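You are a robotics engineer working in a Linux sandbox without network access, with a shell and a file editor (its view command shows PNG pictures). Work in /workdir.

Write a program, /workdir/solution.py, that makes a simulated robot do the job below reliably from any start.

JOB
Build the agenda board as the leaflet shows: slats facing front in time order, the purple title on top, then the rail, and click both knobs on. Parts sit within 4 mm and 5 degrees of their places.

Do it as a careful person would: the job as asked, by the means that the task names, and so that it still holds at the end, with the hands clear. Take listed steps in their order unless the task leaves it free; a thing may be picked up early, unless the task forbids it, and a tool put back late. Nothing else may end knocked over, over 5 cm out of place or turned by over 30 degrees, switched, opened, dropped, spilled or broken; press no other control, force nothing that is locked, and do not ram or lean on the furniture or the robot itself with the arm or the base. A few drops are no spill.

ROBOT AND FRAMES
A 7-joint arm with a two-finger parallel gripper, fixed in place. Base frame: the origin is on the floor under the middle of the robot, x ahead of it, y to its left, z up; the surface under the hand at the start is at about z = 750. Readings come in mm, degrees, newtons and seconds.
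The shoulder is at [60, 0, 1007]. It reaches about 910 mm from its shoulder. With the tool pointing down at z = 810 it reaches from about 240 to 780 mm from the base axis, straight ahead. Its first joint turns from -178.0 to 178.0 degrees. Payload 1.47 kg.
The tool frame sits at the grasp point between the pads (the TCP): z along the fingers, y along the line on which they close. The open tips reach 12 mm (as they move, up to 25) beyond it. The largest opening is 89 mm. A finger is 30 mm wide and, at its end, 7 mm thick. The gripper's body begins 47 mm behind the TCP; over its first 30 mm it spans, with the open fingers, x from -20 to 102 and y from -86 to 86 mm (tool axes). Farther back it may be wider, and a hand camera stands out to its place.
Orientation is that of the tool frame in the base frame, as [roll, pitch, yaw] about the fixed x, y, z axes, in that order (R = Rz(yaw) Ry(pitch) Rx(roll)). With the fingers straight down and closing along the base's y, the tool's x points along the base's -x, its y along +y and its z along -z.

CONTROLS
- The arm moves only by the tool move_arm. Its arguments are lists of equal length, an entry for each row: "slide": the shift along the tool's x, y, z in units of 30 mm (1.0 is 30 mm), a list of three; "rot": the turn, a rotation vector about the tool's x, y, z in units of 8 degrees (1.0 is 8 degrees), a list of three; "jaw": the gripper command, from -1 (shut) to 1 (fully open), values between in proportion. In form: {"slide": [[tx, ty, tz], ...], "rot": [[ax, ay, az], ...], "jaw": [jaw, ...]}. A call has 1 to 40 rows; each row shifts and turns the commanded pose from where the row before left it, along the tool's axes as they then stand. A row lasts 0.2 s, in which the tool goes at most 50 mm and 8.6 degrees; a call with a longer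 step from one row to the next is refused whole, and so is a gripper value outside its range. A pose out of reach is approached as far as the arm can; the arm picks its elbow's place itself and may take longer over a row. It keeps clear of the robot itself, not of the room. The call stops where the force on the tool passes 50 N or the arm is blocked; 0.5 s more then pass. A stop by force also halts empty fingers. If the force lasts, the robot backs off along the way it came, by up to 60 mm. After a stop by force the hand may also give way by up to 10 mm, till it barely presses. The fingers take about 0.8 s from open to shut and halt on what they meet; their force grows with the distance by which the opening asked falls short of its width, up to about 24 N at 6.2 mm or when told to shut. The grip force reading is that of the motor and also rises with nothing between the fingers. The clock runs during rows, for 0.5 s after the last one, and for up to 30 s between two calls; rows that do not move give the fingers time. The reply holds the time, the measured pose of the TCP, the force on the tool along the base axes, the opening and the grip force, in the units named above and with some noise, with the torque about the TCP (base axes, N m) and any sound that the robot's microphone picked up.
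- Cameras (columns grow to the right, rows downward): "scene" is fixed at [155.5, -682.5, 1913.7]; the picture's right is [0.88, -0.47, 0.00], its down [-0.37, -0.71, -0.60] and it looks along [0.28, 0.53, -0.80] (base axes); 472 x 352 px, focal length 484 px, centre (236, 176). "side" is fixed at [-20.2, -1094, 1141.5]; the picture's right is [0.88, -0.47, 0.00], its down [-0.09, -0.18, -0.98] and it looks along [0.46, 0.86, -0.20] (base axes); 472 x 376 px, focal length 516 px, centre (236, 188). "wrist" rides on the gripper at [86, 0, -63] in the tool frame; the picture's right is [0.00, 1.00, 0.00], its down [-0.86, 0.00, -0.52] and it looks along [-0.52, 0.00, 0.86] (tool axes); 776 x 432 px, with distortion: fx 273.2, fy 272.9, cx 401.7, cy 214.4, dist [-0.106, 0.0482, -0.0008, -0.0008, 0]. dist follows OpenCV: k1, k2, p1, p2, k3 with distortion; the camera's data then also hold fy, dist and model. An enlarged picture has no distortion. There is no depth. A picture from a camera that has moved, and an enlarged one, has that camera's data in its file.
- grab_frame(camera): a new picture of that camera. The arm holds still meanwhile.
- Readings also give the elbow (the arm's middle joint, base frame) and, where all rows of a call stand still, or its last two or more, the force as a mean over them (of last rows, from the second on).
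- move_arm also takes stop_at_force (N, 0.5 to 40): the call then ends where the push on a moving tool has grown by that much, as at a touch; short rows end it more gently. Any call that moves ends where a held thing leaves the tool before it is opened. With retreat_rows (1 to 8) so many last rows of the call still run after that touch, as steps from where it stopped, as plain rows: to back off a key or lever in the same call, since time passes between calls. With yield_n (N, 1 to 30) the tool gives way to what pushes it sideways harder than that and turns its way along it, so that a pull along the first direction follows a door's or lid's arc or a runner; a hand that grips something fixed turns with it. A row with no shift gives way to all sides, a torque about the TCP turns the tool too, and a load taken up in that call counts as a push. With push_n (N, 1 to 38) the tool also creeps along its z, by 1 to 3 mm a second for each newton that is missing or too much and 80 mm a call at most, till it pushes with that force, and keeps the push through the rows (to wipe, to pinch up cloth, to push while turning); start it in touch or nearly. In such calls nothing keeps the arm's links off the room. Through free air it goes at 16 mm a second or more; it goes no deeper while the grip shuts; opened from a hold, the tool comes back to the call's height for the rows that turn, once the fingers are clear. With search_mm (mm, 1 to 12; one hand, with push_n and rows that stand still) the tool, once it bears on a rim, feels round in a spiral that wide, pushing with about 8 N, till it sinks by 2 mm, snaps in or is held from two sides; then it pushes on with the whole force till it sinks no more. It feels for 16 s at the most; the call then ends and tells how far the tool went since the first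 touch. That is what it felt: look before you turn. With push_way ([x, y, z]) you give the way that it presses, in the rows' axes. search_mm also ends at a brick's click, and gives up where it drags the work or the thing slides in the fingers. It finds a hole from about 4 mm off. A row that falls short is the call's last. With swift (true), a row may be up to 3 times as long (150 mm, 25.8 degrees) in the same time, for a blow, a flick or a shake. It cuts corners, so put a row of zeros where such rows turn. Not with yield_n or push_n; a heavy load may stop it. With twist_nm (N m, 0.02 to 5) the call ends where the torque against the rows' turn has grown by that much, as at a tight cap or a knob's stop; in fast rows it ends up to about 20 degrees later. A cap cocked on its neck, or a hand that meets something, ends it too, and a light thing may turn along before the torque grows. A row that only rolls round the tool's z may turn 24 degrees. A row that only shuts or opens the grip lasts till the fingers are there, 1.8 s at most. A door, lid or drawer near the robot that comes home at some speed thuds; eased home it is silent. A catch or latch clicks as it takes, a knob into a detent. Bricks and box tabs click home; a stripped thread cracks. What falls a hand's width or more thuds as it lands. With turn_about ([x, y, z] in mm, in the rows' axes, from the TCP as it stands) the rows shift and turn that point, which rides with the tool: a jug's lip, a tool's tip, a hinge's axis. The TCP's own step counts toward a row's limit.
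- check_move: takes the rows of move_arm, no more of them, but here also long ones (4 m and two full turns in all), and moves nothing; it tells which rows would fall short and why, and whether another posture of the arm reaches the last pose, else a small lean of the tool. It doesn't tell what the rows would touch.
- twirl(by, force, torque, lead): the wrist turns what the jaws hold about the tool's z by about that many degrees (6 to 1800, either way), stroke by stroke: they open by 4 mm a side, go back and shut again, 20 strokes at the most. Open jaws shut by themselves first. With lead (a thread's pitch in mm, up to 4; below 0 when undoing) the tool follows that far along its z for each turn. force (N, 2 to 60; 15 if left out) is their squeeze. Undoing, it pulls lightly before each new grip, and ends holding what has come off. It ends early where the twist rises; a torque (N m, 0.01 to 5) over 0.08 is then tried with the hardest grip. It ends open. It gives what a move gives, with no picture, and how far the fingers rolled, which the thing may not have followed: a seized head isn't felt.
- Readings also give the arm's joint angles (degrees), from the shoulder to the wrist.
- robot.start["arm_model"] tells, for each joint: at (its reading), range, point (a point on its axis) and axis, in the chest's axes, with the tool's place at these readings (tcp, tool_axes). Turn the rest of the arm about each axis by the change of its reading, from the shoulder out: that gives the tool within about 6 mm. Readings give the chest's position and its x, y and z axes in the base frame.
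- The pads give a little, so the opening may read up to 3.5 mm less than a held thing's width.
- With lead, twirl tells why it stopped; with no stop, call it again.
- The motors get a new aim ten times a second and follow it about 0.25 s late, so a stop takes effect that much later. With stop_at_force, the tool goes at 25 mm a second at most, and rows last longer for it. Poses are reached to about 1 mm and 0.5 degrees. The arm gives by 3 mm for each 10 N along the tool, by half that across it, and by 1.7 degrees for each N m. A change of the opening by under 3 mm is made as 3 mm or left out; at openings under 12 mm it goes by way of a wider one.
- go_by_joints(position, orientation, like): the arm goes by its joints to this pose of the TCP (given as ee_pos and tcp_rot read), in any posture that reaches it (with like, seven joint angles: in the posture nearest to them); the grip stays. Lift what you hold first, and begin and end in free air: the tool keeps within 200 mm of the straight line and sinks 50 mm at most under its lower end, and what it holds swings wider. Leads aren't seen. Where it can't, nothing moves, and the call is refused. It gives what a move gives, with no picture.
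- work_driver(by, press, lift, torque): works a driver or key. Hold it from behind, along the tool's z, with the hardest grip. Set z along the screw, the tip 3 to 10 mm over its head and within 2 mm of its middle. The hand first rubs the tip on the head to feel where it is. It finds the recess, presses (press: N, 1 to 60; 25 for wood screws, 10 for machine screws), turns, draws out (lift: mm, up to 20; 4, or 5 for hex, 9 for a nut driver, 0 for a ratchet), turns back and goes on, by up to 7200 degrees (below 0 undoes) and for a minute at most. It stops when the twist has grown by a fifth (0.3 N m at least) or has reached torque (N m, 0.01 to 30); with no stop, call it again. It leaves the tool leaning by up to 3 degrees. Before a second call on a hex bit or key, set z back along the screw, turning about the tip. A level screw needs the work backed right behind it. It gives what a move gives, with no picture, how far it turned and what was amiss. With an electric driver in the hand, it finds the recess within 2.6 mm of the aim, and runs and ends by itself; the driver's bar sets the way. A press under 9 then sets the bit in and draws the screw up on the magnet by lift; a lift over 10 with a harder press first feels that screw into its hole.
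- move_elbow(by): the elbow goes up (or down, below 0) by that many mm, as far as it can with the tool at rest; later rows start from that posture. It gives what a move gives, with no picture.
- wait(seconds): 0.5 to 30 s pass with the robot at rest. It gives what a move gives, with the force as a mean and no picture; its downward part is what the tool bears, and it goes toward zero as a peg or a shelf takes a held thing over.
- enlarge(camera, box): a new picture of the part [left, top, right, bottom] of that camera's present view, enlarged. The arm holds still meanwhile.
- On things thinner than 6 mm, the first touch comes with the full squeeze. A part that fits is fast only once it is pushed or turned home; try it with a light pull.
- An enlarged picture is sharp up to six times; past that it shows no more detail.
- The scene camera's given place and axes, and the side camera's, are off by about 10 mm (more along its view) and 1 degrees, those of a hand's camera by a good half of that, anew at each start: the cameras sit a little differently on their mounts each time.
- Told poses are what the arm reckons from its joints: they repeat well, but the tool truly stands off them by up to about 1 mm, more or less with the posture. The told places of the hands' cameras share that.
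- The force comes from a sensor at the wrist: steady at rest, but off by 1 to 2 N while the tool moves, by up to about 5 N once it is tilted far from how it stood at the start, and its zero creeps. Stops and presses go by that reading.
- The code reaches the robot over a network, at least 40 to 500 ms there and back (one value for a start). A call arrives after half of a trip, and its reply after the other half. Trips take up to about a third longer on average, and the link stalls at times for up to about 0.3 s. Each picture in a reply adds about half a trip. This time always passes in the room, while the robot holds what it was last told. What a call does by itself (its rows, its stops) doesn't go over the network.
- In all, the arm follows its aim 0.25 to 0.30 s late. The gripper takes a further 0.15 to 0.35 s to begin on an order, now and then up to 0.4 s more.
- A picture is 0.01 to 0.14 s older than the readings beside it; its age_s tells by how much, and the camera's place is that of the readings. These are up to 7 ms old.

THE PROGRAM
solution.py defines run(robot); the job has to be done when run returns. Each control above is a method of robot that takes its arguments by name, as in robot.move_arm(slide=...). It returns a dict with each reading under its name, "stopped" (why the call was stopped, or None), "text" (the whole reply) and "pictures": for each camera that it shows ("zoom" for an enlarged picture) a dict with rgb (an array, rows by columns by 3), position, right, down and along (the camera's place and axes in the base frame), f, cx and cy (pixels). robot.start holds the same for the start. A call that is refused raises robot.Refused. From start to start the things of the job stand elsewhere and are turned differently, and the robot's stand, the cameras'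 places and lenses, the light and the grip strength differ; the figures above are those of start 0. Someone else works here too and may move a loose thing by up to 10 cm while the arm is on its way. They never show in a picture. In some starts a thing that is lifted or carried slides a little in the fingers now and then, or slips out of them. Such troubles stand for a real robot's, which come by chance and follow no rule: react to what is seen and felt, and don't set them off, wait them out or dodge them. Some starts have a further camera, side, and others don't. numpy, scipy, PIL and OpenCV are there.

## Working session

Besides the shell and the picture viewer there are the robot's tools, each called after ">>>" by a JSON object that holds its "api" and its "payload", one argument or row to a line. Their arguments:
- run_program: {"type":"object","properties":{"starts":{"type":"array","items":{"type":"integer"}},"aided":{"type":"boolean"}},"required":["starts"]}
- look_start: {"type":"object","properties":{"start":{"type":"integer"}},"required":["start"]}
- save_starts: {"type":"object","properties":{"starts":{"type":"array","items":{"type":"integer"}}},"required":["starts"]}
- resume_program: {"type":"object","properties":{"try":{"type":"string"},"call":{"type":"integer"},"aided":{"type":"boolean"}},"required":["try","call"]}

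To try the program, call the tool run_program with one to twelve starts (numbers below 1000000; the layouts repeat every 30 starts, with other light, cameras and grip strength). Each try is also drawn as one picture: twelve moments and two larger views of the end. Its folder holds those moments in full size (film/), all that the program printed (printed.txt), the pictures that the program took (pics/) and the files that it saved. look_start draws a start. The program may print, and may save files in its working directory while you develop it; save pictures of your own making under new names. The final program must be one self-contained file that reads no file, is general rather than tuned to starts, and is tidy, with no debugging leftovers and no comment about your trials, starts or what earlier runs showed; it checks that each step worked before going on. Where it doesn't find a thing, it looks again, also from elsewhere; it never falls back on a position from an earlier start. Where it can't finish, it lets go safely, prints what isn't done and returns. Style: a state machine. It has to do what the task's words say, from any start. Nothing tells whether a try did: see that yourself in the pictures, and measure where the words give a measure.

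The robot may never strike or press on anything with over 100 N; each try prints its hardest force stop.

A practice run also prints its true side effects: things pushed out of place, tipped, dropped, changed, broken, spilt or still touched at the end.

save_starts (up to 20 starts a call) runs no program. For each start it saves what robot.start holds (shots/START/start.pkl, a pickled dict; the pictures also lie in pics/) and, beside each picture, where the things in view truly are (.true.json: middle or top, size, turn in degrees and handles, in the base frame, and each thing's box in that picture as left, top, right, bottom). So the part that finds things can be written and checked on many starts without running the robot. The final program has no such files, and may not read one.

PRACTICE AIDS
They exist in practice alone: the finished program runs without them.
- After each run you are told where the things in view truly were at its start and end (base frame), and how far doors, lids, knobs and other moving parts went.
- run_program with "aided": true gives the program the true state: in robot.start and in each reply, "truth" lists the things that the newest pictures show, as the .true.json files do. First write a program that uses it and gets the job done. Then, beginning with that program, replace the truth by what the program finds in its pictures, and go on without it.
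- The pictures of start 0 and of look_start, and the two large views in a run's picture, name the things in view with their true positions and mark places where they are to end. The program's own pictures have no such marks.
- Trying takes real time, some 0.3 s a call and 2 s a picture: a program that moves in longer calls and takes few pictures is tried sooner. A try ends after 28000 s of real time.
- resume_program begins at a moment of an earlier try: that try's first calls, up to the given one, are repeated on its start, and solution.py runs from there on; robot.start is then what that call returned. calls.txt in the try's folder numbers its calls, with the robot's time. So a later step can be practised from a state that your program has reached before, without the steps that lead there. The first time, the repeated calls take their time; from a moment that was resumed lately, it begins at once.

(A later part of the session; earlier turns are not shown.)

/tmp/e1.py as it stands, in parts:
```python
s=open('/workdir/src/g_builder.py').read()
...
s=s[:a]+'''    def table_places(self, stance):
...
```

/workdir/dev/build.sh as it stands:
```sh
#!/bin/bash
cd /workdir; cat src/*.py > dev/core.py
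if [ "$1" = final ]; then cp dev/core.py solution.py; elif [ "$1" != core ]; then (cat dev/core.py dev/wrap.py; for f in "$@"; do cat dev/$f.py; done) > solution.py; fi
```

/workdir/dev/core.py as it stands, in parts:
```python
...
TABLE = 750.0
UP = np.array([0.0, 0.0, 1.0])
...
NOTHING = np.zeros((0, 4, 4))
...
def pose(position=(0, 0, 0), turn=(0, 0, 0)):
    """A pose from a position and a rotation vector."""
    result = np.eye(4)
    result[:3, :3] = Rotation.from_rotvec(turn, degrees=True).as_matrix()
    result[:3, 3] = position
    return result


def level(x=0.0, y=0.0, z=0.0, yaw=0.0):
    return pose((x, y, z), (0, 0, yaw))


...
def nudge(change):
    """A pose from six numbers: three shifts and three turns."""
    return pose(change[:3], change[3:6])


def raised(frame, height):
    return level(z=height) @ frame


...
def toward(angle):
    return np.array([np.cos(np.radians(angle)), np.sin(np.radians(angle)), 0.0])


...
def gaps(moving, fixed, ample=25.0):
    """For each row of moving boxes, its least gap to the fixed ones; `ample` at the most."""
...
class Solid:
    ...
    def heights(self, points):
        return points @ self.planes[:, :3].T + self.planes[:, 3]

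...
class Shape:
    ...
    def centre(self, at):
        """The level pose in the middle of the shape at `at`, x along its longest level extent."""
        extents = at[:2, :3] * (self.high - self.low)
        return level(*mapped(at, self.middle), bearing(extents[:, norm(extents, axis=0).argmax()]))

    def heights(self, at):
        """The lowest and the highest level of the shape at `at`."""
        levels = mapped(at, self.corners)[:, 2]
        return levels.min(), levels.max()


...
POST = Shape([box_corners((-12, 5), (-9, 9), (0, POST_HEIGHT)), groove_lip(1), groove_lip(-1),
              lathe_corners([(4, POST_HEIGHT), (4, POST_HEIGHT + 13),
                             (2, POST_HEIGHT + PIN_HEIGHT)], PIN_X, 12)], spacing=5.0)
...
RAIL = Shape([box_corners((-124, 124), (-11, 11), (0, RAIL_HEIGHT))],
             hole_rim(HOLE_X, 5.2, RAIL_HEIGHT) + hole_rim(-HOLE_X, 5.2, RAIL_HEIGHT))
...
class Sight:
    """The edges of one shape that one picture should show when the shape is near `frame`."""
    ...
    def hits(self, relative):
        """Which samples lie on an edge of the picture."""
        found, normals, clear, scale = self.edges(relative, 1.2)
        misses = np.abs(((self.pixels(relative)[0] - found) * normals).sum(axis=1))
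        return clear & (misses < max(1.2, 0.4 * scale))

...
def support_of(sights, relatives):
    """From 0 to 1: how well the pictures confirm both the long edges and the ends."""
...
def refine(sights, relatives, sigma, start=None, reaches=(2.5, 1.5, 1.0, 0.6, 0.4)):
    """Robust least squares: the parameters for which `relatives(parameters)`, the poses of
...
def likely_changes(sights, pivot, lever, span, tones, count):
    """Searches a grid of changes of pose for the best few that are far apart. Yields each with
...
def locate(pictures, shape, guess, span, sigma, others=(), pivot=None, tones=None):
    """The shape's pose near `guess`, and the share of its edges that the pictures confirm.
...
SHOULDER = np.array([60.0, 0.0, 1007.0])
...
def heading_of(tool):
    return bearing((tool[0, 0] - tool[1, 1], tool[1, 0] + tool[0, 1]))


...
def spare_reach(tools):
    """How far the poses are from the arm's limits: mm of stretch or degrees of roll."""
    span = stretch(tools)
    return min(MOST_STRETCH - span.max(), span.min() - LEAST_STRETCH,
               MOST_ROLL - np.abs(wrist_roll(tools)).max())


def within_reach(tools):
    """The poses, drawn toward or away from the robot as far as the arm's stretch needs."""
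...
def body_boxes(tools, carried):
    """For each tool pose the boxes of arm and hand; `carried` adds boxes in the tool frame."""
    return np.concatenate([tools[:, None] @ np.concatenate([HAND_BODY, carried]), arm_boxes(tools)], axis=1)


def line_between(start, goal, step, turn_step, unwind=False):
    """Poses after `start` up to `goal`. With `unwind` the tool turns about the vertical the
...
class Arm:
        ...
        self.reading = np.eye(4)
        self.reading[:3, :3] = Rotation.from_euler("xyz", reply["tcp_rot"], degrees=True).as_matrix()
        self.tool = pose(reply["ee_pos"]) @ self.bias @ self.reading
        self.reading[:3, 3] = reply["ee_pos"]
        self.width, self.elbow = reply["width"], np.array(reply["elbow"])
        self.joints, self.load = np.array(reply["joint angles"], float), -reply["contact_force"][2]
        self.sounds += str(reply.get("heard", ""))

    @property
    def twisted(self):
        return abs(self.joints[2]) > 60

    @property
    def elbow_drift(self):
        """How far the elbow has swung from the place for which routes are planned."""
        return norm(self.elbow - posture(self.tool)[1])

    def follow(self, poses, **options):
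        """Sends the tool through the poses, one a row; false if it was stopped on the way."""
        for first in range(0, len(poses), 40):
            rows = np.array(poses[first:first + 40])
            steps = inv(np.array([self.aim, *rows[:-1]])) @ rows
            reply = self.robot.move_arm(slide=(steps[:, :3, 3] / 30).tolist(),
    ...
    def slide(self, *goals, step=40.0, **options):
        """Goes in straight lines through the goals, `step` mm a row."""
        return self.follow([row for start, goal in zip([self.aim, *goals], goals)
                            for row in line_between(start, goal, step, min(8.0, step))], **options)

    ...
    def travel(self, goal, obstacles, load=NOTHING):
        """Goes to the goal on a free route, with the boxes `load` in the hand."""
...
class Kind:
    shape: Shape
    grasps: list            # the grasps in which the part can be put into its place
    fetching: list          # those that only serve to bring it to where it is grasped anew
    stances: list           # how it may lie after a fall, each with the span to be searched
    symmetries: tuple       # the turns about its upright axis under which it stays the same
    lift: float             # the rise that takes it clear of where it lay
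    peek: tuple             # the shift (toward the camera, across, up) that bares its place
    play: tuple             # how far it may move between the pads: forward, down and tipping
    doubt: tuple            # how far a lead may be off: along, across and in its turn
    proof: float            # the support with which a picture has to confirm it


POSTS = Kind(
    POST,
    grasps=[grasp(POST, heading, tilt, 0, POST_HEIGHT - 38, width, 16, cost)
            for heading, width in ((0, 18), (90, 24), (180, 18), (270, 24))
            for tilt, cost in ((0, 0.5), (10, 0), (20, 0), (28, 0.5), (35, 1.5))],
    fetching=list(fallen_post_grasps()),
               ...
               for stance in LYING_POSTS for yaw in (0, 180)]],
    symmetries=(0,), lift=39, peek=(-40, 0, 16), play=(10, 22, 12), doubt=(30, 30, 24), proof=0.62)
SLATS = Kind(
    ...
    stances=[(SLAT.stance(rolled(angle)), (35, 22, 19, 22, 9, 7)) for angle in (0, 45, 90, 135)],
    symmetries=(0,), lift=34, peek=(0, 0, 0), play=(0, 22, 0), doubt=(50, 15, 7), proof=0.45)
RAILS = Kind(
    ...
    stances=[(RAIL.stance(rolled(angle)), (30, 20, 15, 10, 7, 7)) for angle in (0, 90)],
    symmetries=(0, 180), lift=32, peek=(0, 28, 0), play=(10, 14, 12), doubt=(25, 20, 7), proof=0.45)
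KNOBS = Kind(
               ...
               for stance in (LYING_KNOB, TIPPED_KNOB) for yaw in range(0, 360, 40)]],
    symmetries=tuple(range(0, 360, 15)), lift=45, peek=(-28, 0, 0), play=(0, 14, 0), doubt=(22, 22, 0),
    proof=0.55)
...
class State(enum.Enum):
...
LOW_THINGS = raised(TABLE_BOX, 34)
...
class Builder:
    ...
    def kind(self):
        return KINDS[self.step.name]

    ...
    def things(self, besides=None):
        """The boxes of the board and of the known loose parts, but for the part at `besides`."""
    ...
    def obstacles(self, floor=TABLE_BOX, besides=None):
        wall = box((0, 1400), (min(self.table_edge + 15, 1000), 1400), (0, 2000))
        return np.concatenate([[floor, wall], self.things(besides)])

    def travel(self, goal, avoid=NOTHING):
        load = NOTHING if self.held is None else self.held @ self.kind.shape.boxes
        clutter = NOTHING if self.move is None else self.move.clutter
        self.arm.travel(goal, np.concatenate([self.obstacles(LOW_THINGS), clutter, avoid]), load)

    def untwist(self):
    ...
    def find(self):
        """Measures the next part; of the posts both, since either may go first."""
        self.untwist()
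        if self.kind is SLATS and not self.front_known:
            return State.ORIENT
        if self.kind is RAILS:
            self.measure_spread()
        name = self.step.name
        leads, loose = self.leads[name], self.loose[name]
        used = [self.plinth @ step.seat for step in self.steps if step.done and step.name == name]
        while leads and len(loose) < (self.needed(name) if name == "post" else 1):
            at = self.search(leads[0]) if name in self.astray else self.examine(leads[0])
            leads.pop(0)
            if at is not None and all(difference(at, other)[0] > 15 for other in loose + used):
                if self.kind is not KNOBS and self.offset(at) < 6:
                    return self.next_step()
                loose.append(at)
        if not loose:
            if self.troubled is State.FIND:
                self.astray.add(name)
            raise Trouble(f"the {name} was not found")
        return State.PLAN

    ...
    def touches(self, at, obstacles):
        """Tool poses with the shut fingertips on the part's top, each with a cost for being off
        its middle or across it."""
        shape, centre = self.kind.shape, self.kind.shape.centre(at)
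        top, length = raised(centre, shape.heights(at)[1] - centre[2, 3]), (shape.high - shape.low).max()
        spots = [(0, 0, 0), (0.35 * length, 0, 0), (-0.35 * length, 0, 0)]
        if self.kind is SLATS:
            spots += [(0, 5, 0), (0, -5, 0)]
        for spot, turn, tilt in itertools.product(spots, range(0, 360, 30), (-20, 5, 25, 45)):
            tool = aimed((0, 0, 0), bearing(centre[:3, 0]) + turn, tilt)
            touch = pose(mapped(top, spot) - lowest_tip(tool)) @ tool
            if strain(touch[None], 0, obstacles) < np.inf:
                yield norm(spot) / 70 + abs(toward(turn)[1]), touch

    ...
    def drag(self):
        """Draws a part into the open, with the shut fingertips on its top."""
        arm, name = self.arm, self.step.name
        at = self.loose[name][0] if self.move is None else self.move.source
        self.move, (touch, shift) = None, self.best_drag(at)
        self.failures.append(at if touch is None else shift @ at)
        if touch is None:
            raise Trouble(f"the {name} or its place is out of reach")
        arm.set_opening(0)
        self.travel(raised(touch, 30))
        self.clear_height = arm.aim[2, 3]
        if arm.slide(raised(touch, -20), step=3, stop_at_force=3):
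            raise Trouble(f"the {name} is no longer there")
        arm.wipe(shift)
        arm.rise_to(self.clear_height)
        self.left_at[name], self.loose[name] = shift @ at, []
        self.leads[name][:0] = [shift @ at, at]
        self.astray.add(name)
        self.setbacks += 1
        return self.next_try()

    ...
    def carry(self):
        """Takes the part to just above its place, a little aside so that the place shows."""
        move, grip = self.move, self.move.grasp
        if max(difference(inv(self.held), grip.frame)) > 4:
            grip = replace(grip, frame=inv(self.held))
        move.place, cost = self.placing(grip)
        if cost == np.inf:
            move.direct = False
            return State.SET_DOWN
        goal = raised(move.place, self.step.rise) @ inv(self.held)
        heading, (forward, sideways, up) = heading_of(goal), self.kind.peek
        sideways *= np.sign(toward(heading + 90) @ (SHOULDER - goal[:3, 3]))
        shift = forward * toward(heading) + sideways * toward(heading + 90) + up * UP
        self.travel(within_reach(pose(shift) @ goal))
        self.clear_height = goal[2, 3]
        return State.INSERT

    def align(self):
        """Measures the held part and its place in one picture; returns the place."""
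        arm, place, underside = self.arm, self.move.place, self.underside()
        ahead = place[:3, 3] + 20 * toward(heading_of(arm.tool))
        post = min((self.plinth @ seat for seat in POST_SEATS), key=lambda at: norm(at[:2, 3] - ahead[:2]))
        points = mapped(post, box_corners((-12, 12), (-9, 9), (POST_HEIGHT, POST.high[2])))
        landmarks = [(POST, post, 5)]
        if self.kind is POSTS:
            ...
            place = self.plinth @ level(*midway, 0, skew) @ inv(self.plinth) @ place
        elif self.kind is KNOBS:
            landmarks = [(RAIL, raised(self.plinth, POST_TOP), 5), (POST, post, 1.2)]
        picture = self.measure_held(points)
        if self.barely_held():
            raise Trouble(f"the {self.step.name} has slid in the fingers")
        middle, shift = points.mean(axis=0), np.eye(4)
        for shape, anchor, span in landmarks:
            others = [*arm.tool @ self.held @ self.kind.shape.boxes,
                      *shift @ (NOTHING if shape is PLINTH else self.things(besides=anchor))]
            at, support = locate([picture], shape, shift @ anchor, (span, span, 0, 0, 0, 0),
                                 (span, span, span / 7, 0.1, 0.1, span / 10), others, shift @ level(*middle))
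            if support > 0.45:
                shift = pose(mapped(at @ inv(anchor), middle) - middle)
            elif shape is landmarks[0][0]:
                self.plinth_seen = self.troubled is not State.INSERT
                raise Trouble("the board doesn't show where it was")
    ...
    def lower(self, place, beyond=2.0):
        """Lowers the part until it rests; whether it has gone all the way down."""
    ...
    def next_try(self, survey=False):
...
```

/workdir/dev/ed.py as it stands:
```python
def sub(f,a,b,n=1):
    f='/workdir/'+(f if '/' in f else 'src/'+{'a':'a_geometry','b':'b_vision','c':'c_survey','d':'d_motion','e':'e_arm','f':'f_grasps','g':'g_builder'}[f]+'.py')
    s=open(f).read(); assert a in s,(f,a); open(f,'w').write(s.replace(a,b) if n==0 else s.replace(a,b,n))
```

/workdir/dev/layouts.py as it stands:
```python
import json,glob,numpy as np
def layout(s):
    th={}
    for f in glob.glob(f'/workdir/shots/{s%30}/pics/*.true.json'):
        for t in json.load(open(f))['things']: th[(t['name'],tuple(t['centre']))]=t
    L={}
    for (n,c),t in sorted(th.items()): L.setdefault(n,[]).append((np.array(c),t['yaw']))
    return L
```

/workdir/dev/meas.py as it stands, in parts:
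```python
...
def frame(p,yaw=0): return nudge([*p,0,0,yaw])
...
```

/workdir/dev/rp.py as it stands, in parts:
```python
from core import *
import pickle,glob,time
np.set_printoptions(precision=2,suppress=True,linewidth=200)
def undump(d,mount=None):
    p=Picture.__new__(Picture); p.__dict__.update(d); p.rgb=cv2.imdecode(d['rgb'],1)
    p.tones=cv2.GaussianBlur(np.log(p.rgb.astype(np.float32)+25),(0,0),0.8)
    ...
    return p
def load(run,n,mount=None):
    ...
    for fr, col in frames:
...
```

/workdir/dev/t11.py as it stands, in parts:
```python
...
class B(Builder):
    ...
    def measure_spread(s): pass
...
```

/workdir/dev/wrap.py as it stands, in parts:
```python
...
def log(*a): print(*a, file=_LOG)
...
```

View /workdir/tmp/a.png

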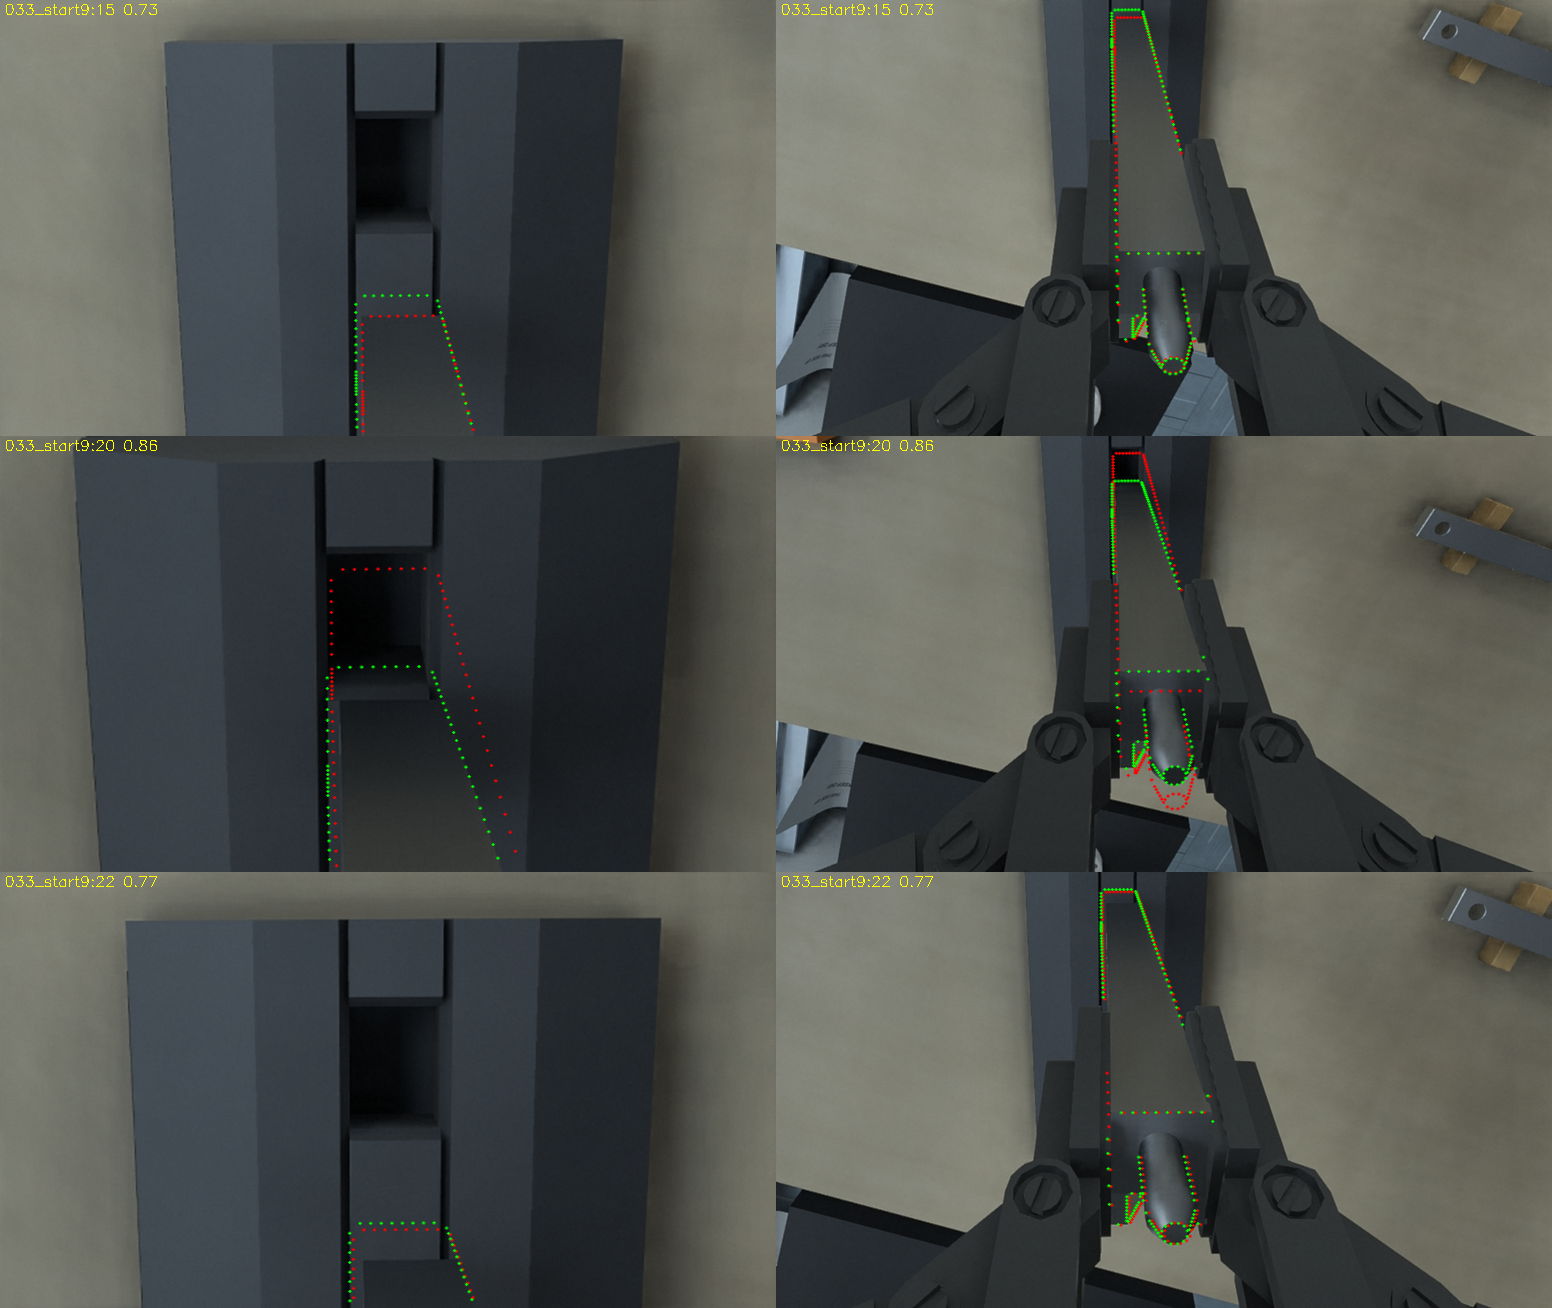

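```bash
cd /workdir/dev; cat > t47.py <<'E'
from rp import *
import core,sys
def rec(r,n):
    d=pickle.load(open(glob.glob(f'/workdir/runs/{r}/L{n:03d}_*.pkl')[0],'rb')); d['pics']=[undump(p) for p in d['pics']]; return d
if __name__=='__main__':
  for n in (14,15,22):
    d=rec('033_start9',n); P=d['pivot']; g=d['guess']; lever=inv(P)@g
    S=[Sight(p,POST,g,d['others']) for p in d['pics']]
    rel=lambda c:[inv(s.picture.camera)@P@nudge(c)@lever for s in S]
    print(n,'as is',support_of(S,rel(np.zeros(6))),[len(s.points) for s in S],[ (s.hits(r)[s.lengthwise].mean().round(2),s.hits(r)[~s.lengthwise].mean().round(2)) for s,r in zip(S,rel(np.zeros(6)))])
    for reaches in ((0.4,),(0.6,0.4),(1.0,0.6,0.4),(1.8,1.2,1,1,.6,.4)):
        v=refine(S,rel,d['sigma'],None,reaches); print('  ',reaches,v,round(support_of(S,rel(v)),2))
    for v,step in likely_changes(S,P,lever,d['span'],lambda p:p.tones,3):
        w=refine(S,rel,d['sigma'],v,(1.8,1.2,1,1,.6,.4)); print('  cand',v,w,round(support_of(S,rel(w)),2),[ (s.hits(r)[s.lengthwise].mean().round(2),s.hits(r)[~s.lengthwise].mean().round(2)) for s,r in zip(S,rel(w))])
E
timeout 100 python t47.py; cd ..; grep -c "post stopped short" runs/0[2-3]*/printed.txt | grep -v ':0'
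```

```text
14 as is 0.4180011442234223 [58, 165] [(np.float64(0.18), np.float64(0.0)), (np.float64(0.58), np.float64(0.36))]
   (0.4,) [ 0.09 -0.04 -0.07  0.14 -0.02 -0.04] 0.51
   (0.6, 0.4) [ 0.27 -0.04 -0.35  0.22 -0.24 -0.01] 0.62
   (1.0, 0.6, 0.4) [ 0.46  0.34 -0.6   0.44 -0.28 -0.16] 0.86
   (1.8, 1.2, 1, 1, 0.6, 0.4) [ 0.47  0.37 -1.17  0.47 -0.23 -0.15] 0.86
  cand [0. 0. 0. 0. 0. 0.] [ 0.47  0.37 -1.17  0.47 -0.23 -0.15] 0.86 [(np.float64(0.92), np.float64(1.0)), (np.float64(0.85), np.float64(0.81))]
  cand [ 0.   0.   0.   0.  -0.3  0. ] [ 0.47  0.37 -1.17  0.47 -0.23 -0.15] 0.86 [(np.float64(0.92), np.float64(1.0)), (np.float64(0.85), np.float64(0.81))]
  cand [0.  0.  0.  0.  0.9 0. ] [-0.87  0.39  0.43  0.56  1.31 -0.08] 0.85 [(np.float64(0.8), np.float64(1.0)), (np.float64(0.82), np.float64(0.84))]
15 as is 0.5621387729022078 [42, 164] [(np.float64(0.72), np.float64(0.96)), (np.float64(0.62), np.float64(0.23))]
   (0.4,) [-0.13 -0.02 -0.12 -0.02  0.06 -0.02] 0.59
   (0.6, 0.4) [-0.12 -0.02 -0.14 -0.02  0.06 -0.04] 0.59
   (1.0, 0.6, 0.4) [-0.12 -0.02 -0.14 -0.02  0.06 -0.04] 0.59
   (1.8, 1.2, 1, 1, 0.6, 0.4) [-0.12 -0.02 -0.14 -0.02  0.06 -0.04] 0.59
  cand [0. 0. 0. 0. 0. 0.] [-0.12 -0.02 -0.14 -0.02  0.06 -0.04] 0.59 [(np.float64(0.72), np.float64(0.96)), (np.float64(0.62), np.float64(0.32))]
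  cand [0. 0. 0. 0. 0. 0.] [-0.12 -0.02 -0.14 -0.02  0.06 -0.04] 0.59 [(np.float64(0.72), np.float64(0.96)), (np.float64(0.62), np.float64(0.32))]
  cand [ 1.2 -1.2  0.   0.   1.2  0. ] [ 1.14 -0.85 -0.07  0.2   1.4   0.13] 0.65 [(np.float64(0.61), np.float64(0.67)), (np.float64(0.67), np.float64(0.56))]
  cand [ 1.2  0.   0.   0.  -1.2  0. ] [ 0.13 -0.07  0.51 -0.03 -0.07 -0.02] 0.64 [(np.float64(0.72), np.float64(0.96)), (np.float64(0.65), np.float64(0.4))]
22 as is 0.5398110624460214 [26, 157] [(np.float64(0.64), np.float64(0.0)), (np.float64(0.46), np.float64(0.71))]
   (0.4,) [ 0.1  -0.13  0.09  0.15  0.18  0.13] 0.69
   (0.6, 0.4) [ 0.17 -0.23  0.01  0.14  0.23  0.09] 0.73
   (1.0, 0.6, 0.4) [ 0.19 -0.33 -0.04  0.12  0.3  -0.02] 0.75
   (1.8, 1.2, 1, 1, 0.6, 0.4) [ 0.15 -0.46  0.05  0.08  0.36 -0.01] 0.76
  cand [0. 0. 0. 0. 0. 0.] [ 0.15 -0.46  0.05  0.08  0.36 -0.01] 0.76 [(np.float64(0.73), np.float64(0.47)), (np.float64(0.73), np.float64(0.85))]
  cand [ 0.   0.   0.   0.  -0.3  0. ] [ 0.15 -0.46  0.05  0.08  0.36 -0.01] 0.76 [(np.float64(0.73), np.float64(0.47)), (np.float64(0.73), np.float64(0.85))]
  cand [ 0.  -1.2  0.   0.   0.9  0. ] [ 0.16 -0.46  0.04  0.08  0.36 -0.01] 0.76 [(np.float64(0.73), np.float64(0.47)), (np.float64(0.73), np.float64(0.85))]
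runs/033_start9/printed.txt:3
```

```bash
cd /workdir; python - <<'E'
import glob,re,numpy as np
rows=[]
for f in sorted(glob.glob('runs/0[23]*/log.txt')):
    st=None;first=False
    for l in open(f):
        if l.startswith('=='): st=l.split()[1:3]; first=True
        m=re.match(r'  (L\d+)_(POST|RAIL) sup ([\d.]+) d \[(.*?)\] r \[(.*?)\]',l)
        if m and st[0] in('INSERT',) and st[1]==m[2].lower() and first:
            first=False
            d=[float(x) for x in m[4].split()]; r=[float(x) for x in m[5].split()]
            rows.append((f.split('/')[1],m[1],m[2],float(m[3]),*d,*r))
for k in('POST','RAIL'):
    R=[r for r in rows if r[2]==k]; A=np.array([r[3:] for r in R])
    print(k,len(R),'sup pct',np.percentile(A[:,0],[1,5,25,50,75]).round(2),'|pitch| pct',np.percentile(abs(A[:,5]),[50,75,90,95,99]).round(2))
    for r in R:
        if abs(r[8])>.5 or r[3]<.7: print('  ',r)
E
```

```text
POST 163 sup pct [0.64 0.74 0.83 0.88 0.91] |pitch| pct [0.06 0.12 0.25 0.46 1.22]
   ('021_start111', 'L011', 'POST', 0.87, -0.01, -1.05, 1.87, -0.02, -0.65, -0.02)
   ('021_start113', 'L011', 'POST', 0.6, -0.42, 0.1, 0.2, 0.12, -0.25, -0.01)
   ('027_start114', 'L011', 'POST', 0.84, 0.48, -0.3, -0.64, -0.12, -1.17, 0.13)
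   ('027_start116', 'L021', 'POST', 0.88, -0.1, -0.42, 0.5, 0.06, -1.01, 0.08)
   ('027_start68', 'L017', 'POST', 0.82, 0.0, -0.0, -0.11, -0.09, 0.71, -0.01)
   ('030_start132', 'L022', 'POST', 0.67, -0.59, 0.56, 0.54, -0.1, -0.04, -0.01)
   ('031_start2', 'L015', 'POST', 0.83, 0.36, -0.72, -0.61, -0.05, -1.19, 0.04)
   ('032_start20', 'L015', 'POST', 0.78, 0.59, 0.01, 1.12, 0.07, -0.61, 0.05)
   ('033_start9', 'L015', 'POST', 0.73, 0.69, -0.26, -0.21, 0.38, 1.26, 0.15)
   ('033_start9', 'L029', 'POST', 0.53, 0.8, -0.48, 0.25, 0.27, -1.65, 0.1)
RAIL 51 sup pct [0.64 0.7  0.88 0.92 0.96] |pitch| pct [0.52 1.14 2.32 2.64 3.12]
   ('021_start102', 'L068', 'RAIL', 0.91, 0.11, -0.11, -0.32, 0.0, 0.67, 0.14)
   ('021_start105', 'L072', 'RAIL', 0.89, 0.36, 0.13, 0.85, 0.01, 0.72, 0.03)
   ('021_start108', 'L078', 'RAIL', 0.91, -0.51, -0.02, 0.43, -0.0, 1.71, -0.05)
   ('021_start111', 'L074', 'RAIL', 0.93, -1.04, -0.37, -0.07, 0.01, 2.48, 0.21)
   ('025_start1', 'L376', 'RAIL', 0.79, 0.16, 0.29, 0.28, -0.01, 0.56, -0.16)
   ('025_start9', 'L673', 'RAIL', 0.98, -0.82, -0.28, 0.03, 0.01, 1.53, 0.03)
   ('027_start100', 'L120', 'RAIL', 0.83, -0.46, -0.46, 0.29, 0.02, 2.81, 0.04)
   ('027_start104', 'L090', 'RAIL', 0.97, 0.83, 0.37, 0.97, -0.0, -0.52, -0.05)
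   ('027_start110', 'L111', 'RAIL', 0.98, -0.87, -0.66, -0.31, 0.01, 1.65, 0.19)
   ('027_start117', 'L070', 'RAIL', 0.88, -1.34, 0.42, -0.32, 0.01, 3.17, 0.2)
   ('027_start68', 'L084', 'RAIL', 0.68, -1.13, 0.11, -0.15, 0.02, 2.32, -0.06)
   ('029_start119', 'L217', 'RAIL', 0.85, 0.83, -0.22, 0.43, -0.0, -0.88, -0.07)
   ('029_start122', 'L105', 'RAIL', 0.92, -0.92, -0.68, 0.35, 0.01, 0.95, 0.03)
   ('029_start123', 'L075', 'RAIL', 0.98, -0.39, -0.65, 0.24, 0.02, 0.98, 0.04)
   ('029_start124', 'L072', 'RAIL', 0.59, -1.26, -0.36, -0.23, 0.0, 1.12, -0.01)
   ('029_start125', 'L072', 'RAIL', 0.97, 0.11, 0.26, 0.03, -0.01, -0.91, -0.03)
   ('029_start126', 'L068', 'RAIL', 0.95, 0.51, -0.11, 0.36, 0.03, -0.93, 0.02)
   ('029_start127', 'L074', 'RAIL', 0.69, 0.16, -0.85, 0.11, 0.02, 0.42, -0.01)
   ('029_start17', 'L070', 'RAIL', 0.89, -1.19, -0.25, -0.14, 0.01, 3.08, -0.02)
   ('030_start114', 'L088', 'RAIL', 0.96, 0.21, 0.51, 0.86, -0.01, 0.53, 0.0)
   ('030_start119', 'L106', 'RAIL', 0.7, 1.3, -0.0, 0.81, 0.0, -0.68, -0.03)
   ('030_start119', 'L121', 'RAIL', 0.87, 1.05, 0.16, 0.56, 0.0, -1.17, -0.21)
   ('030_start130', 'L090', 'RAIL', 0.9, -0.94, -0.26, -0.16, -0.0, 1.52, 0.23)
   ('030_start133', 'L088', 'RAIL', 0.95, -1.1, -0.06, 0.29, -0.01, 1.34, -0.11)
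   ('030_start136', 'L099', 'RAIL', 0.93, -0.71, -0.81, -0.15, 0.02, 2.4, 0.02)
   ('030_start137', 'L086', 'RAIL', 0.9, -0.26, -0.56, -0.19, 0.01, 1.51, -0.11)
   ('030_start138', 'L106', 'RAIL', 0.9, -0.9, 0.06, -0.13, 0.01, 1.09, -0.22)
```

```bash
cd /workdir/dev; cat > t48.py <<'E'
# replay of in-hand snug fits of posts with a changed support
from t47 import *
import re
def support2(sights, relatives):
    if not sights: return 0.0
    return float(np.mean([old([s],[r]) for s,r in zip(sights,relatives)]))
old=core.support_of
recs=[]
for f in sorted(glob.glob('/workdir/runs/0[23]*/log.txt')):
    st=None;first=False
    for l in open(f):
        if l.startswith('=='): st=l.split()[1:3]; first=True
        m=re.match(r'  L(\d+)_(POST) sup',l)
        if m and st[0] in('INSERT','GAUGE') and st[1]=='post' and first:
            first=False; recs.append((f.split('/')[3],int(m[1]),st[0]))
print(len(recs))
for r,n,st in recs[int(sys.argv[1])::2]:
    try: d=rec(r,n)
    except IndexError: continue
    core.support_of=support2
    at,sup=locate(d['pics'],POST,d['guess'],d['span'],d['sigma'],d['others'],d['pivot'])
    foot=lambda a:(inv(d['guess'])@a)[:3,3]
    print(r,n,st,'old %.2f new %.2f'%(d['sup'],sup),foot(d['at']).round(1),foot(at).round(1),'DIFF' if norm((foot(at)-foot(d['at']))[:2])>1.2 else '',flush=True)
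E
(timeout 550 python t48.py 0 > ../tmp/o1 & timeout 550 python t48.py 1 > ../tmp/o2; wait); cat ../tmp/o1 ../tmp/o2 | wc -l; grep -h DIFF ../tmp/o1 ../tmp/o2; cat ../tmp/o1 ../tmp/o2 | awk '$7<0.72 && NF>5' | head -40
```

```text
329
027_start114 10 GAUGE old 0.86 new 0.93 [-3.1 -0.2 -0.8] [ 0.3  0.2 -0.5] DIFF
033_start9 26 GAUGE old 0.52 new 0.55 [-2.4 -0.8 -0.1] [-3.8 -0.8  0.4] DIFF
021_start104 17 INSERT old 0.73 new 0.55 [ 0.5 -0.4  0.3] [-0.3  5.   1.5] DIFF
033_start9 19 GAUGE old 0.50 new 0.54 [-4.  -0.8  0.3] [-4.  -0.8  0.3] 
033_start9 26 GAUGE old 0.52 new 0.55 [-2.4 -0.8 -0.1] [-3.8 -0.8  0.4] DIFF
033_start9 33 GAUGE old 0.23 new 0.15 [1.2 0.4 0.3] [1.2 0.4 0.3] 
021_start104 17 INSERT old 0.73 new 0.55 [ 0.5 -0.4  0.3] [-0.3  5.   1.5] DIFF
027_start104 11 INSERT old 0.83 new 0.70 [ 0.6 -0.2 -0.2] [ 0.6 -0.2 -0.2] 
027_start117 17 INSERT old 0.78 new 0.62 [-0.1 -0.4 -1.5] [-0.1 -0.4 -1.5] 
029_start129 19 INSERT old 0.81 new 0.69 [ 0.6 -0.6 -0. ] [ 0.6 -0.6 -0. ] 
030_start132 22 INSERT old 0.67 new 0.60 [ 0.9 -0.7 -0.5] [ 0.9 -0.7 -0.5] 
030_start134 15 INSERT old 0.81 new 0.68 [ 0.2  0.1 -0.3] [ 0.2  0.1 -0.3] 
030_start134 22 INSERT old 0.82 new 0.68 [-0.2 -0.1 -0.3] [-0.2 -0.1 -0.3] 
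031_start14 24 INSERT old 0.84 new 0.61 [ 0.1 -0.4 -0.2] [ 0.1 -0.4 -0.2] 
032_start4 22 INSERT old 0.75 new 0.57 [ 0.  -0.3 -0.8] [ 0.  -0.3 -0.8] 
033_start14 15 INSERT old 0.72 new 0.67 [ 0.6  0.4 -0.2] [ 0.6  0.4 -0.2] 
033_start4 22 INSERT old 0.76 new 0.55 [ 0.4 -0.4 -0.2] [ 0.4 -0.4 -0.2] 
033_start9 22 INSERT old 0.77 new 0.71 [-1.3 -0.7 -0. ] [-1.3 -0.7 -0. ] 
033_start9 29 INSERT old 0.53 new 0.45 [ 4.5 -1.3 -0.2] [ 4.5 -1.3 -0.2] 
```

```bash
cd /workdir/dev; cat ed.py; cat > e1.py <<'E'
from ed import sub
sub('g','''        goal = raised(move.place, self.step.rise) @ inv(self.held)
        heading, (forward, sideways, up) = heading_of(goal), self.kind.peek
        sideways *= np.sign(toward(heading + 90) @ (SHOULDER - goal[:3, 3]))
        shift = forward * toward(heading) + sideways * toward(heading + 90) + up * UP
        self.travel(within_reach(pose(shift) @ goal))
        self.clear_height = goal[2, 3]
        return State.INSERT
''','''        goal = raised(move.place, self.step.rise) @ inv(self.held)
        self.travel(self.beside(goal))
        self.clear_height = goal[2, 3]
        return State.INSERT

    def beside(self, goal):
        """The goal shifted by the first of the part's peeks for which there is room."""
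        axes = level(yaw=heading_of(goal))[:3, :3]
        axes[:, 1] *= np.sign(axes[:, 1] @ (SHOULDER - goal[:3, 3]))
        for peek in self.kind.peeks:
            tools = pose(axes @ peek) @ goal[None]
            if spare_reach(tools) > 0 and gaps(body_boxes(tools, self.load), self.things())[0] > 20:
                break
        return within_reach(tools[0])
''')
sub('g','''    def travel(self, goal, avoid=NOTHING):
        load = NOTHING if self.held is None else self.held @ self.kind.shape.boxes
        clutter = NOTHING if self.move is None else self.move.clutter
        self.arm.travel(goal, np.concatenate([self.obstacles(LOW_THINGS), clutter, avoid]), load)
''','''    def travel(self, goal, avoid=NOTHING):
        clutter = NOTHING if self.move is None else self.move.clutter
        self.arm.travel(goal, np.concatenate([self.obstacles(LOW_THINGS), clutter, avoid]), self.cargo)
''')
sub('g','body_boxes(tools, self.load)','body_boxes(tools, self.cargo)')
sub('g','''    @property
    def front(self):''','''    @property
    def cargo(self):
        """The boxes of the held part in the tool frame."""
        return NOTHING if self.held is None else self.held @ self.kind.shape.boxes

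    @property
    def front(self):''')
sub('g','''[*arm.tool @ self.held @ self.kind.shape.boxes,''','''[*arm.tool @ self.cargo,''')
sub('f','''    peek: tuple             # the shift (toward the camera, across, up) that bares its place''','''    peeks: list             # shifts (toward the camera, across, up) at which it and its place show''')
sub('f','''    symmetries=(0,), lift=39, peek=(-40, 0, 16), play=(10, 22, 12), doubt=(30, 30, 24), proof=0.62)''','''    symmetries=(0,), lift=39, peeks=[(-52, 72, 16), (-52, -72, 16), (-40, 0, 16)], play=(10, 22, 12),
    doubt=(30, 30, 24), proof=0.62)''')
sub('f','peek=(0, 0, 0)','peeks=[(0, 0, 0)]')
sub('f','peek=(0, 28, 0)','peeks=[(0, 28, 0)]')
sub('f','peek=(-28, 0, 0)','peeks=[(-28, 0, 0)]')
sub('g','''        """Tool poses with the shut fingertips on the part's top, each with a cost for being off
        its middle or across it."""''','''        """Tool poses with the shut fingertips as deep as they may get on the part's top, each with
        a cost for being off its middle or across it."""''')
sub('g','''        top, length = raised(centre, shape.heights(at)[1] - centre[2, 3]), (shape.high - shape.low).max()''','''        top = raised(centre, max(shape.heights(at)[1] - 6, TABLE) - centre[2, 3])
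        length = (shape.high - shape.low).max()''')
sub('g','''        self.travel(raised(touch, 30))
        self.clear_height = arm.aim[2, 3]
        if arm.slide(raised(touch, -20), step=3, stop_at_force=3):''','''        self.travel(raised(touch, 36))
        self.clear_height = arm.aim[2, 3]
        if arm.slide(raised(touch, -14), step=3, stop_at_force=3):''')
sub('g','''        self.leads[name][:0] = [shift @ at, at]
        self.astray.add(name)
        self.setbacks += 1
        return self.next_try()''','''        self.astray.add(name)
        self.setbacks += 1
        return self.next_try(survey=True)''')
E
PYTHONPATH=. python e1.py; ./build.sh core; cat t11.py | head -60; cat dry.sh
```

```text
def sub(f,a,b,n=1):
    f='/workdir/'+(f if '/' in f else 'src/'+{'a':'a_geometry','b':'b_vision','c':'c_survey','d':'d_motion','e':'e_arm','f':'f_grasps','g':'g_builder'}[f]+'.py')
    s=open(f).read(); assert a in s,(f,a); open(f,'w').write(s.replace(a,b) if n==0 else s.replace(a,b,n))
# dry run of the state machine with a fake robot and true poses
from core import *
import core, pickle, sys, time
from layouts import layout
np.set_printoptions(precision=0,suppress=True,linewidth=200)
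class Fake:
    class Refused(Exception): pass
    def __init__(s,n):
        s.start=pickle.load(open(f'/workdir/shots/{n}/start.pkl','rb')); s.T=aimed(s.start['ee_pos'],180,0); s.w=89; s.worst=99; s.rows=0
        s.T[:3,:3]=Rotation.from_euler('xyz',s.start['tcp_rot'],degrees=True).as_matrix()
    def rep(s): return {'ee_pos':s.T[:3,3],'tcp_rot':Rotation.from_matrix(s.T[:3,:3]).as_euler('xyz',degrees=True),'width':s.w,'contact_force':[0,0,0],'elbow':posture(s.T)[1],'joint angles':[0]*7,'stopped':None,'text':'','heard':'snap'}
    def move_arm(s,slide,rot,jaw,**k):
        for a,b in zip(slide,rot):
            assert norm(a)*30<=50 and norm(b)*8<=8.6
            s.T=s.T@pose(np.array(a)*30,np.array(b)*8); s.rows+=1
            sp=spare_reach(s.T[None])
            if sp<s.worst and s.b.state!='SURVEY': s.worst=sp; s.where=(s.b.state,s.b.step and s.b.step.name,s.T[:3,3].round(),round(float(stretch(s.T))))
            if s.b.state=='DRAG' and k.get('stop_at_force')==3 and s.T[2,3]<s.b.touch[2,3]: return {**s.rep(),'stopped':'force'}
        s.w=(jaw[-1]+1)/2*89
        if s.w<1 and s.b.move: s.w=s.b.move.grasp.width
        return s.rep()
    def go_by_joints(s,position,orientation,like):
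        s.T=pose(position); s.T[:3,:3]=Rotation.from_euler('xyz',orientation,degrees=True).as_matrix(); return s.rep()
class PV:
    def __init__(s,pts): s.pts=pts
    def clutter(s,near): return NOTHING
    def clearance(s,p):
        from scipy.spatial import cKDTree
        return cKDTree(s.pts).query(p[...,:2])[0]-5
class B(Builder):
    def survey(s):
        L=s.L; P=lambda n,z:[level(c[0],c[1],z,y) for c,y in L[n]]
        s.plinth=P('agenda plinth',750)[0]; s.plinth_seen=True; s.steps=leaflet_steps(s.plinth)
        s.leads={'post':P('grooved post',756),'rail':P('top rail',764),'knob':P('black knob',750),**{c:P(c+' slat',756) for c in SLAT_HUES}}
        pts=np.vstack([mapped(a,KINDS[n].shape.points) for n,v in s.leads.items() for a in v]+[mapped(s.plinth,PLINTH.points)]+[mapped(a,box_corners((-30,0,30),(-30,0,30),(0,))) for a in s.leads['post']])
        s.plan_view=PV(pts[:,:2]); s.table_edge=max(485,pts[:,1].max()+40)
        s.arm.close_picture=lambda *a:type('P',(),dict(camera=np.eye(4)))(); s.arm.unfold(NEUTRAL); return State.FIND
    def measure(s,p,g,*a): return g
    def examine(s,lead): s.look_at(s.kind.shape,lead,35,azimuth(lead[:3,3])+180); return lead
    def measure_held(s,*a,**k): pass
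    def align(s): return s.move.place
    def plan(s):
        r=super().plan(); m=s.move
        if m is None: return r
        g=m.grasp
        t=np.array([raised(g.tipped(m.source),h)@g.frame for h in (0,s.kind.lift)])
        if not m.direct or spare_reach(t)<6 or abs(g.lean)>4: s.notes.append(f"{s.step.name}{'' if m.direct else '*'}(t{np.degrees(np.arccos(-g.frame[2,2])):.0f} o{norm(g.frame[:2,3]):.0f} l{g.lean} sp{spare_reach(t):.0f})")
        return r
    def best_resting_place(s):
        t=time.time(); r=super().best_resting_place(); s.notes.append(f'@{r[:3,3]}z{r[2,2]:.0f} {time.time()-t:.1f}s'); return r
    def best_drag(s,at):
        t=time.time(); a,b=super().best_drag(at); s.touch=a
        s.notes.append(f'drag {b[:2,3]} t{np.degrees(np.arccos(-a[2,2])):.0f} {time.time()-t:.1f}s' if a is not None else 'nodrag'); return a,b
    def clutter_around(s,at): return NOTHING
    def measure_spread(s): pass
    def plinth_in_view(s): return s.plinth
    def orient(s):
        for w in (s.plinth,s.plinth@level(yaw=180)):
            s.look_at(PLINTH,w,12,bearing(-w[:3,1]),2.6); e=mapped(inv(w)@s.arm.tool,s.arm.lens[:3,3]); s.notes.append(f'eye{e} f{unit(e+(0,55,0))[1]:.2f}')
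        s.front_known=True; return State.FIND
#!/bin/bash
# dry.sh what seed : both cores, only lines with a drag or a trouble
(timeout 560 python t21.py $1 $2 0 2 > /tmp/o1 2>&1 &  timeout 560 python t21.py $1 $2 1 2 > /tmp/o2 2>&1; wait)
echo "$1: $(cat /tmp/o1 /tmp/o2 | wc -l) cases, $(cat /tmp/o1 /tmp/o2 | grep -c 'Not done') failed, $(cat /tmp/o1 /tmp/o2 | grep -c 'drag') dragged"
cat /tmp/o1 /tmp/o2 | grep -E "${3:-!|Error}" | sed -E 's/ l0.0 sp[0-9]+//g; s/ +/ /g; s/\[ /[/g; s/\. / /g; s/\.\]/]/g; s/ [0-9.]+s / /g' | cut -c1-${4:-260}
```

```bash
cd /workdir/dev; sed -n 60,100p t11.py; cat > t49.py <<'E'
import re,sys
src=open('t11.py').read()
src=src.replace("    def measure_spread(s): pass","""    def measure_spread(s): pass
    def beside(s,goal):
        r=super().beside(goal)
        if s.kind is POSTS:
            way=line_between(r,goal,5,5); g=gaps(body_boxes(way,s.cargo),s.things(),60.).min()
            s.notes.append(f'PEEK{(inv(level(*goal[:3,3],heading_of(goal)))@r)[:2,3]} g{g:.0f} sp{spare_reach(way):.0f}')
        return r
    def next_step(s):
        r=super().next_step(); return State.DONE if s.step.name=='blue' else r""")
exec(src)
E
timeout 500 python t49.py 2>&1 | cut -c1-220
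```

```text
        s.front_known=True; return State.FIND
    def search(s,lead):
        for side in (1,-1): s.look_at(s.kind.shape,lead,50,bearing(side*s.kind.shape.centre(lead)[:3,1]))
        return lead
for st in State:
    if st is not State.DONE:
        def w(f,n):
            def g(s): s.state=n; return f(s)
            return g
        setattr(B,st.name.lower(),w(getattr(B,st.name.lower()),st.name))
core.print=lambda *a:B.cur.notes.append('!'+a[0]) if 'built' not in a[0] else None
for n in () if __name__!='__main__' else map(int,sys.argv[1:]) if sys.argv[1:] else range(30):
    t=time.time(); r=Fake(n); b=B(r); r.b=b; b.L=layout(n); b.notes=[]; b.state=''; B.cur=b; b.run()
    print(n,f'{time.time()-t:.0f}s',*dict.fromkeys(b.notes),f'worst {r.worst:.0f} {r.where}' if r.worst<-2 else '',flush=True)
0 0s PEEK[-52. -72.] g9 sp142 PEEK[-52. -72.] g9 sp88 
1 0s PEEK[-52. -72.] g9 sp132 PEEK[-52. -72.] g9 sp87 
2 0s PEEK[-52. -72.] g9 sp34 PEEK[-52.  72.] g9 sp82 
3 0s PEEK[-52. -72.] g9 sp104 PEEK[-52. -72.] g9 sp93 
4 0s PEEK[-52. -72.] g9 sp109 PEEK[-52.  72.] g9 sp85 
5 0s PEEK[-52. -72.] g9 sp94 PEEK[-52.  72.] g9 sp80 
6 0s PEEK[-52. -72.] g9 sp83 PEEK[-52. -72.] g9 sp108 
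7 0s PEEK[-52. -72.] g9 sp81 PEEK[-52.  72.] g9 sp92 
8 0s PEEK[-52.  72.] g9 sp154 PEEK[-52.  72.] g9 sp117 
9 0s PEEK[-52.  72.] g9 sp150 PEEK[-52.  72.] g9 sp28 
10 0s PEEK[-52.  72.] g9 sp56 PEEK[-52.  72.] g9 sp68 
11 1s PEEK[-52. -72.] g9 sp136 PEEK[-52. -72.] g9 sp142 
12 0s PEEK[-52.  72.] g9 sp81 PEEK[-52.  72.] g9 sp94 
13 0s PEEK[-52. -72.] g9 sp71 PEEK[-52. -72.] g9 sp88 
14 0s PEEK[-52.  72.] g9 sp124 PEEK[-52.  72.] g9 sp12 
15 0s PEEK[-52. -72.] g9 sp153 PEEK[-52. -72.] g9 sp41 
16 0s PEEK[-52.  72.] g9 sp48 PEEK[-52.  72.] g9 sp36 
17 0s PEEK[-52. -72.] g9 sp140 PEEK[-52.  72.] g9 sp71 
18 0s PEEK[-52.  72.] g9 sp40 PEEK[-52.  72.] g9 sp101 
19 0s PEEK[-52.  72.] g9 sp61 PEEK[-52.  72.] g9 sp58 
20 0s PEEK[-52. -72.] g9 sp98 PEEK[-52.  72.] g9 sp54 
21 0s PEEK[-52. -72.] g9 sp37 PEEK[-52. -72.] g9 sp120 
22 0s PEEK[-52. -72.] g9 sp132 PEEK[-52. -72.] g9 sp75 
23 0s PEEK[-52. -72.] g9 sp117 PEEK[-52. -72.] g9 sp94 
24 0s PEEK[-52.  72.] g9 sp100 PEEK[-52.  72.] g9 sp62 
25 0s PEEK[-52. -72.] g9 sp114 PEEK[-52. -72.] g9 sp87 
26 0s PEEK[-52. -72.] g9 sp111 PEEK[-52. -72.] g9 sp109 
27 0s PEEK[-52. -72.] g9 sp140 PEEK[-52.  72.] g9 sp67 
28 0s PEEK[-52. -72.] g9 sp59 PEEK[-52. -72.] g9 sp56 
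29 0s PEEK[-52. -72.] g9 sp33 PEEK[-52.  72.] g9 sp128 
```

```bash
cd /workdir/dev; ./build.sh exp4
```

```text
(no output)
```

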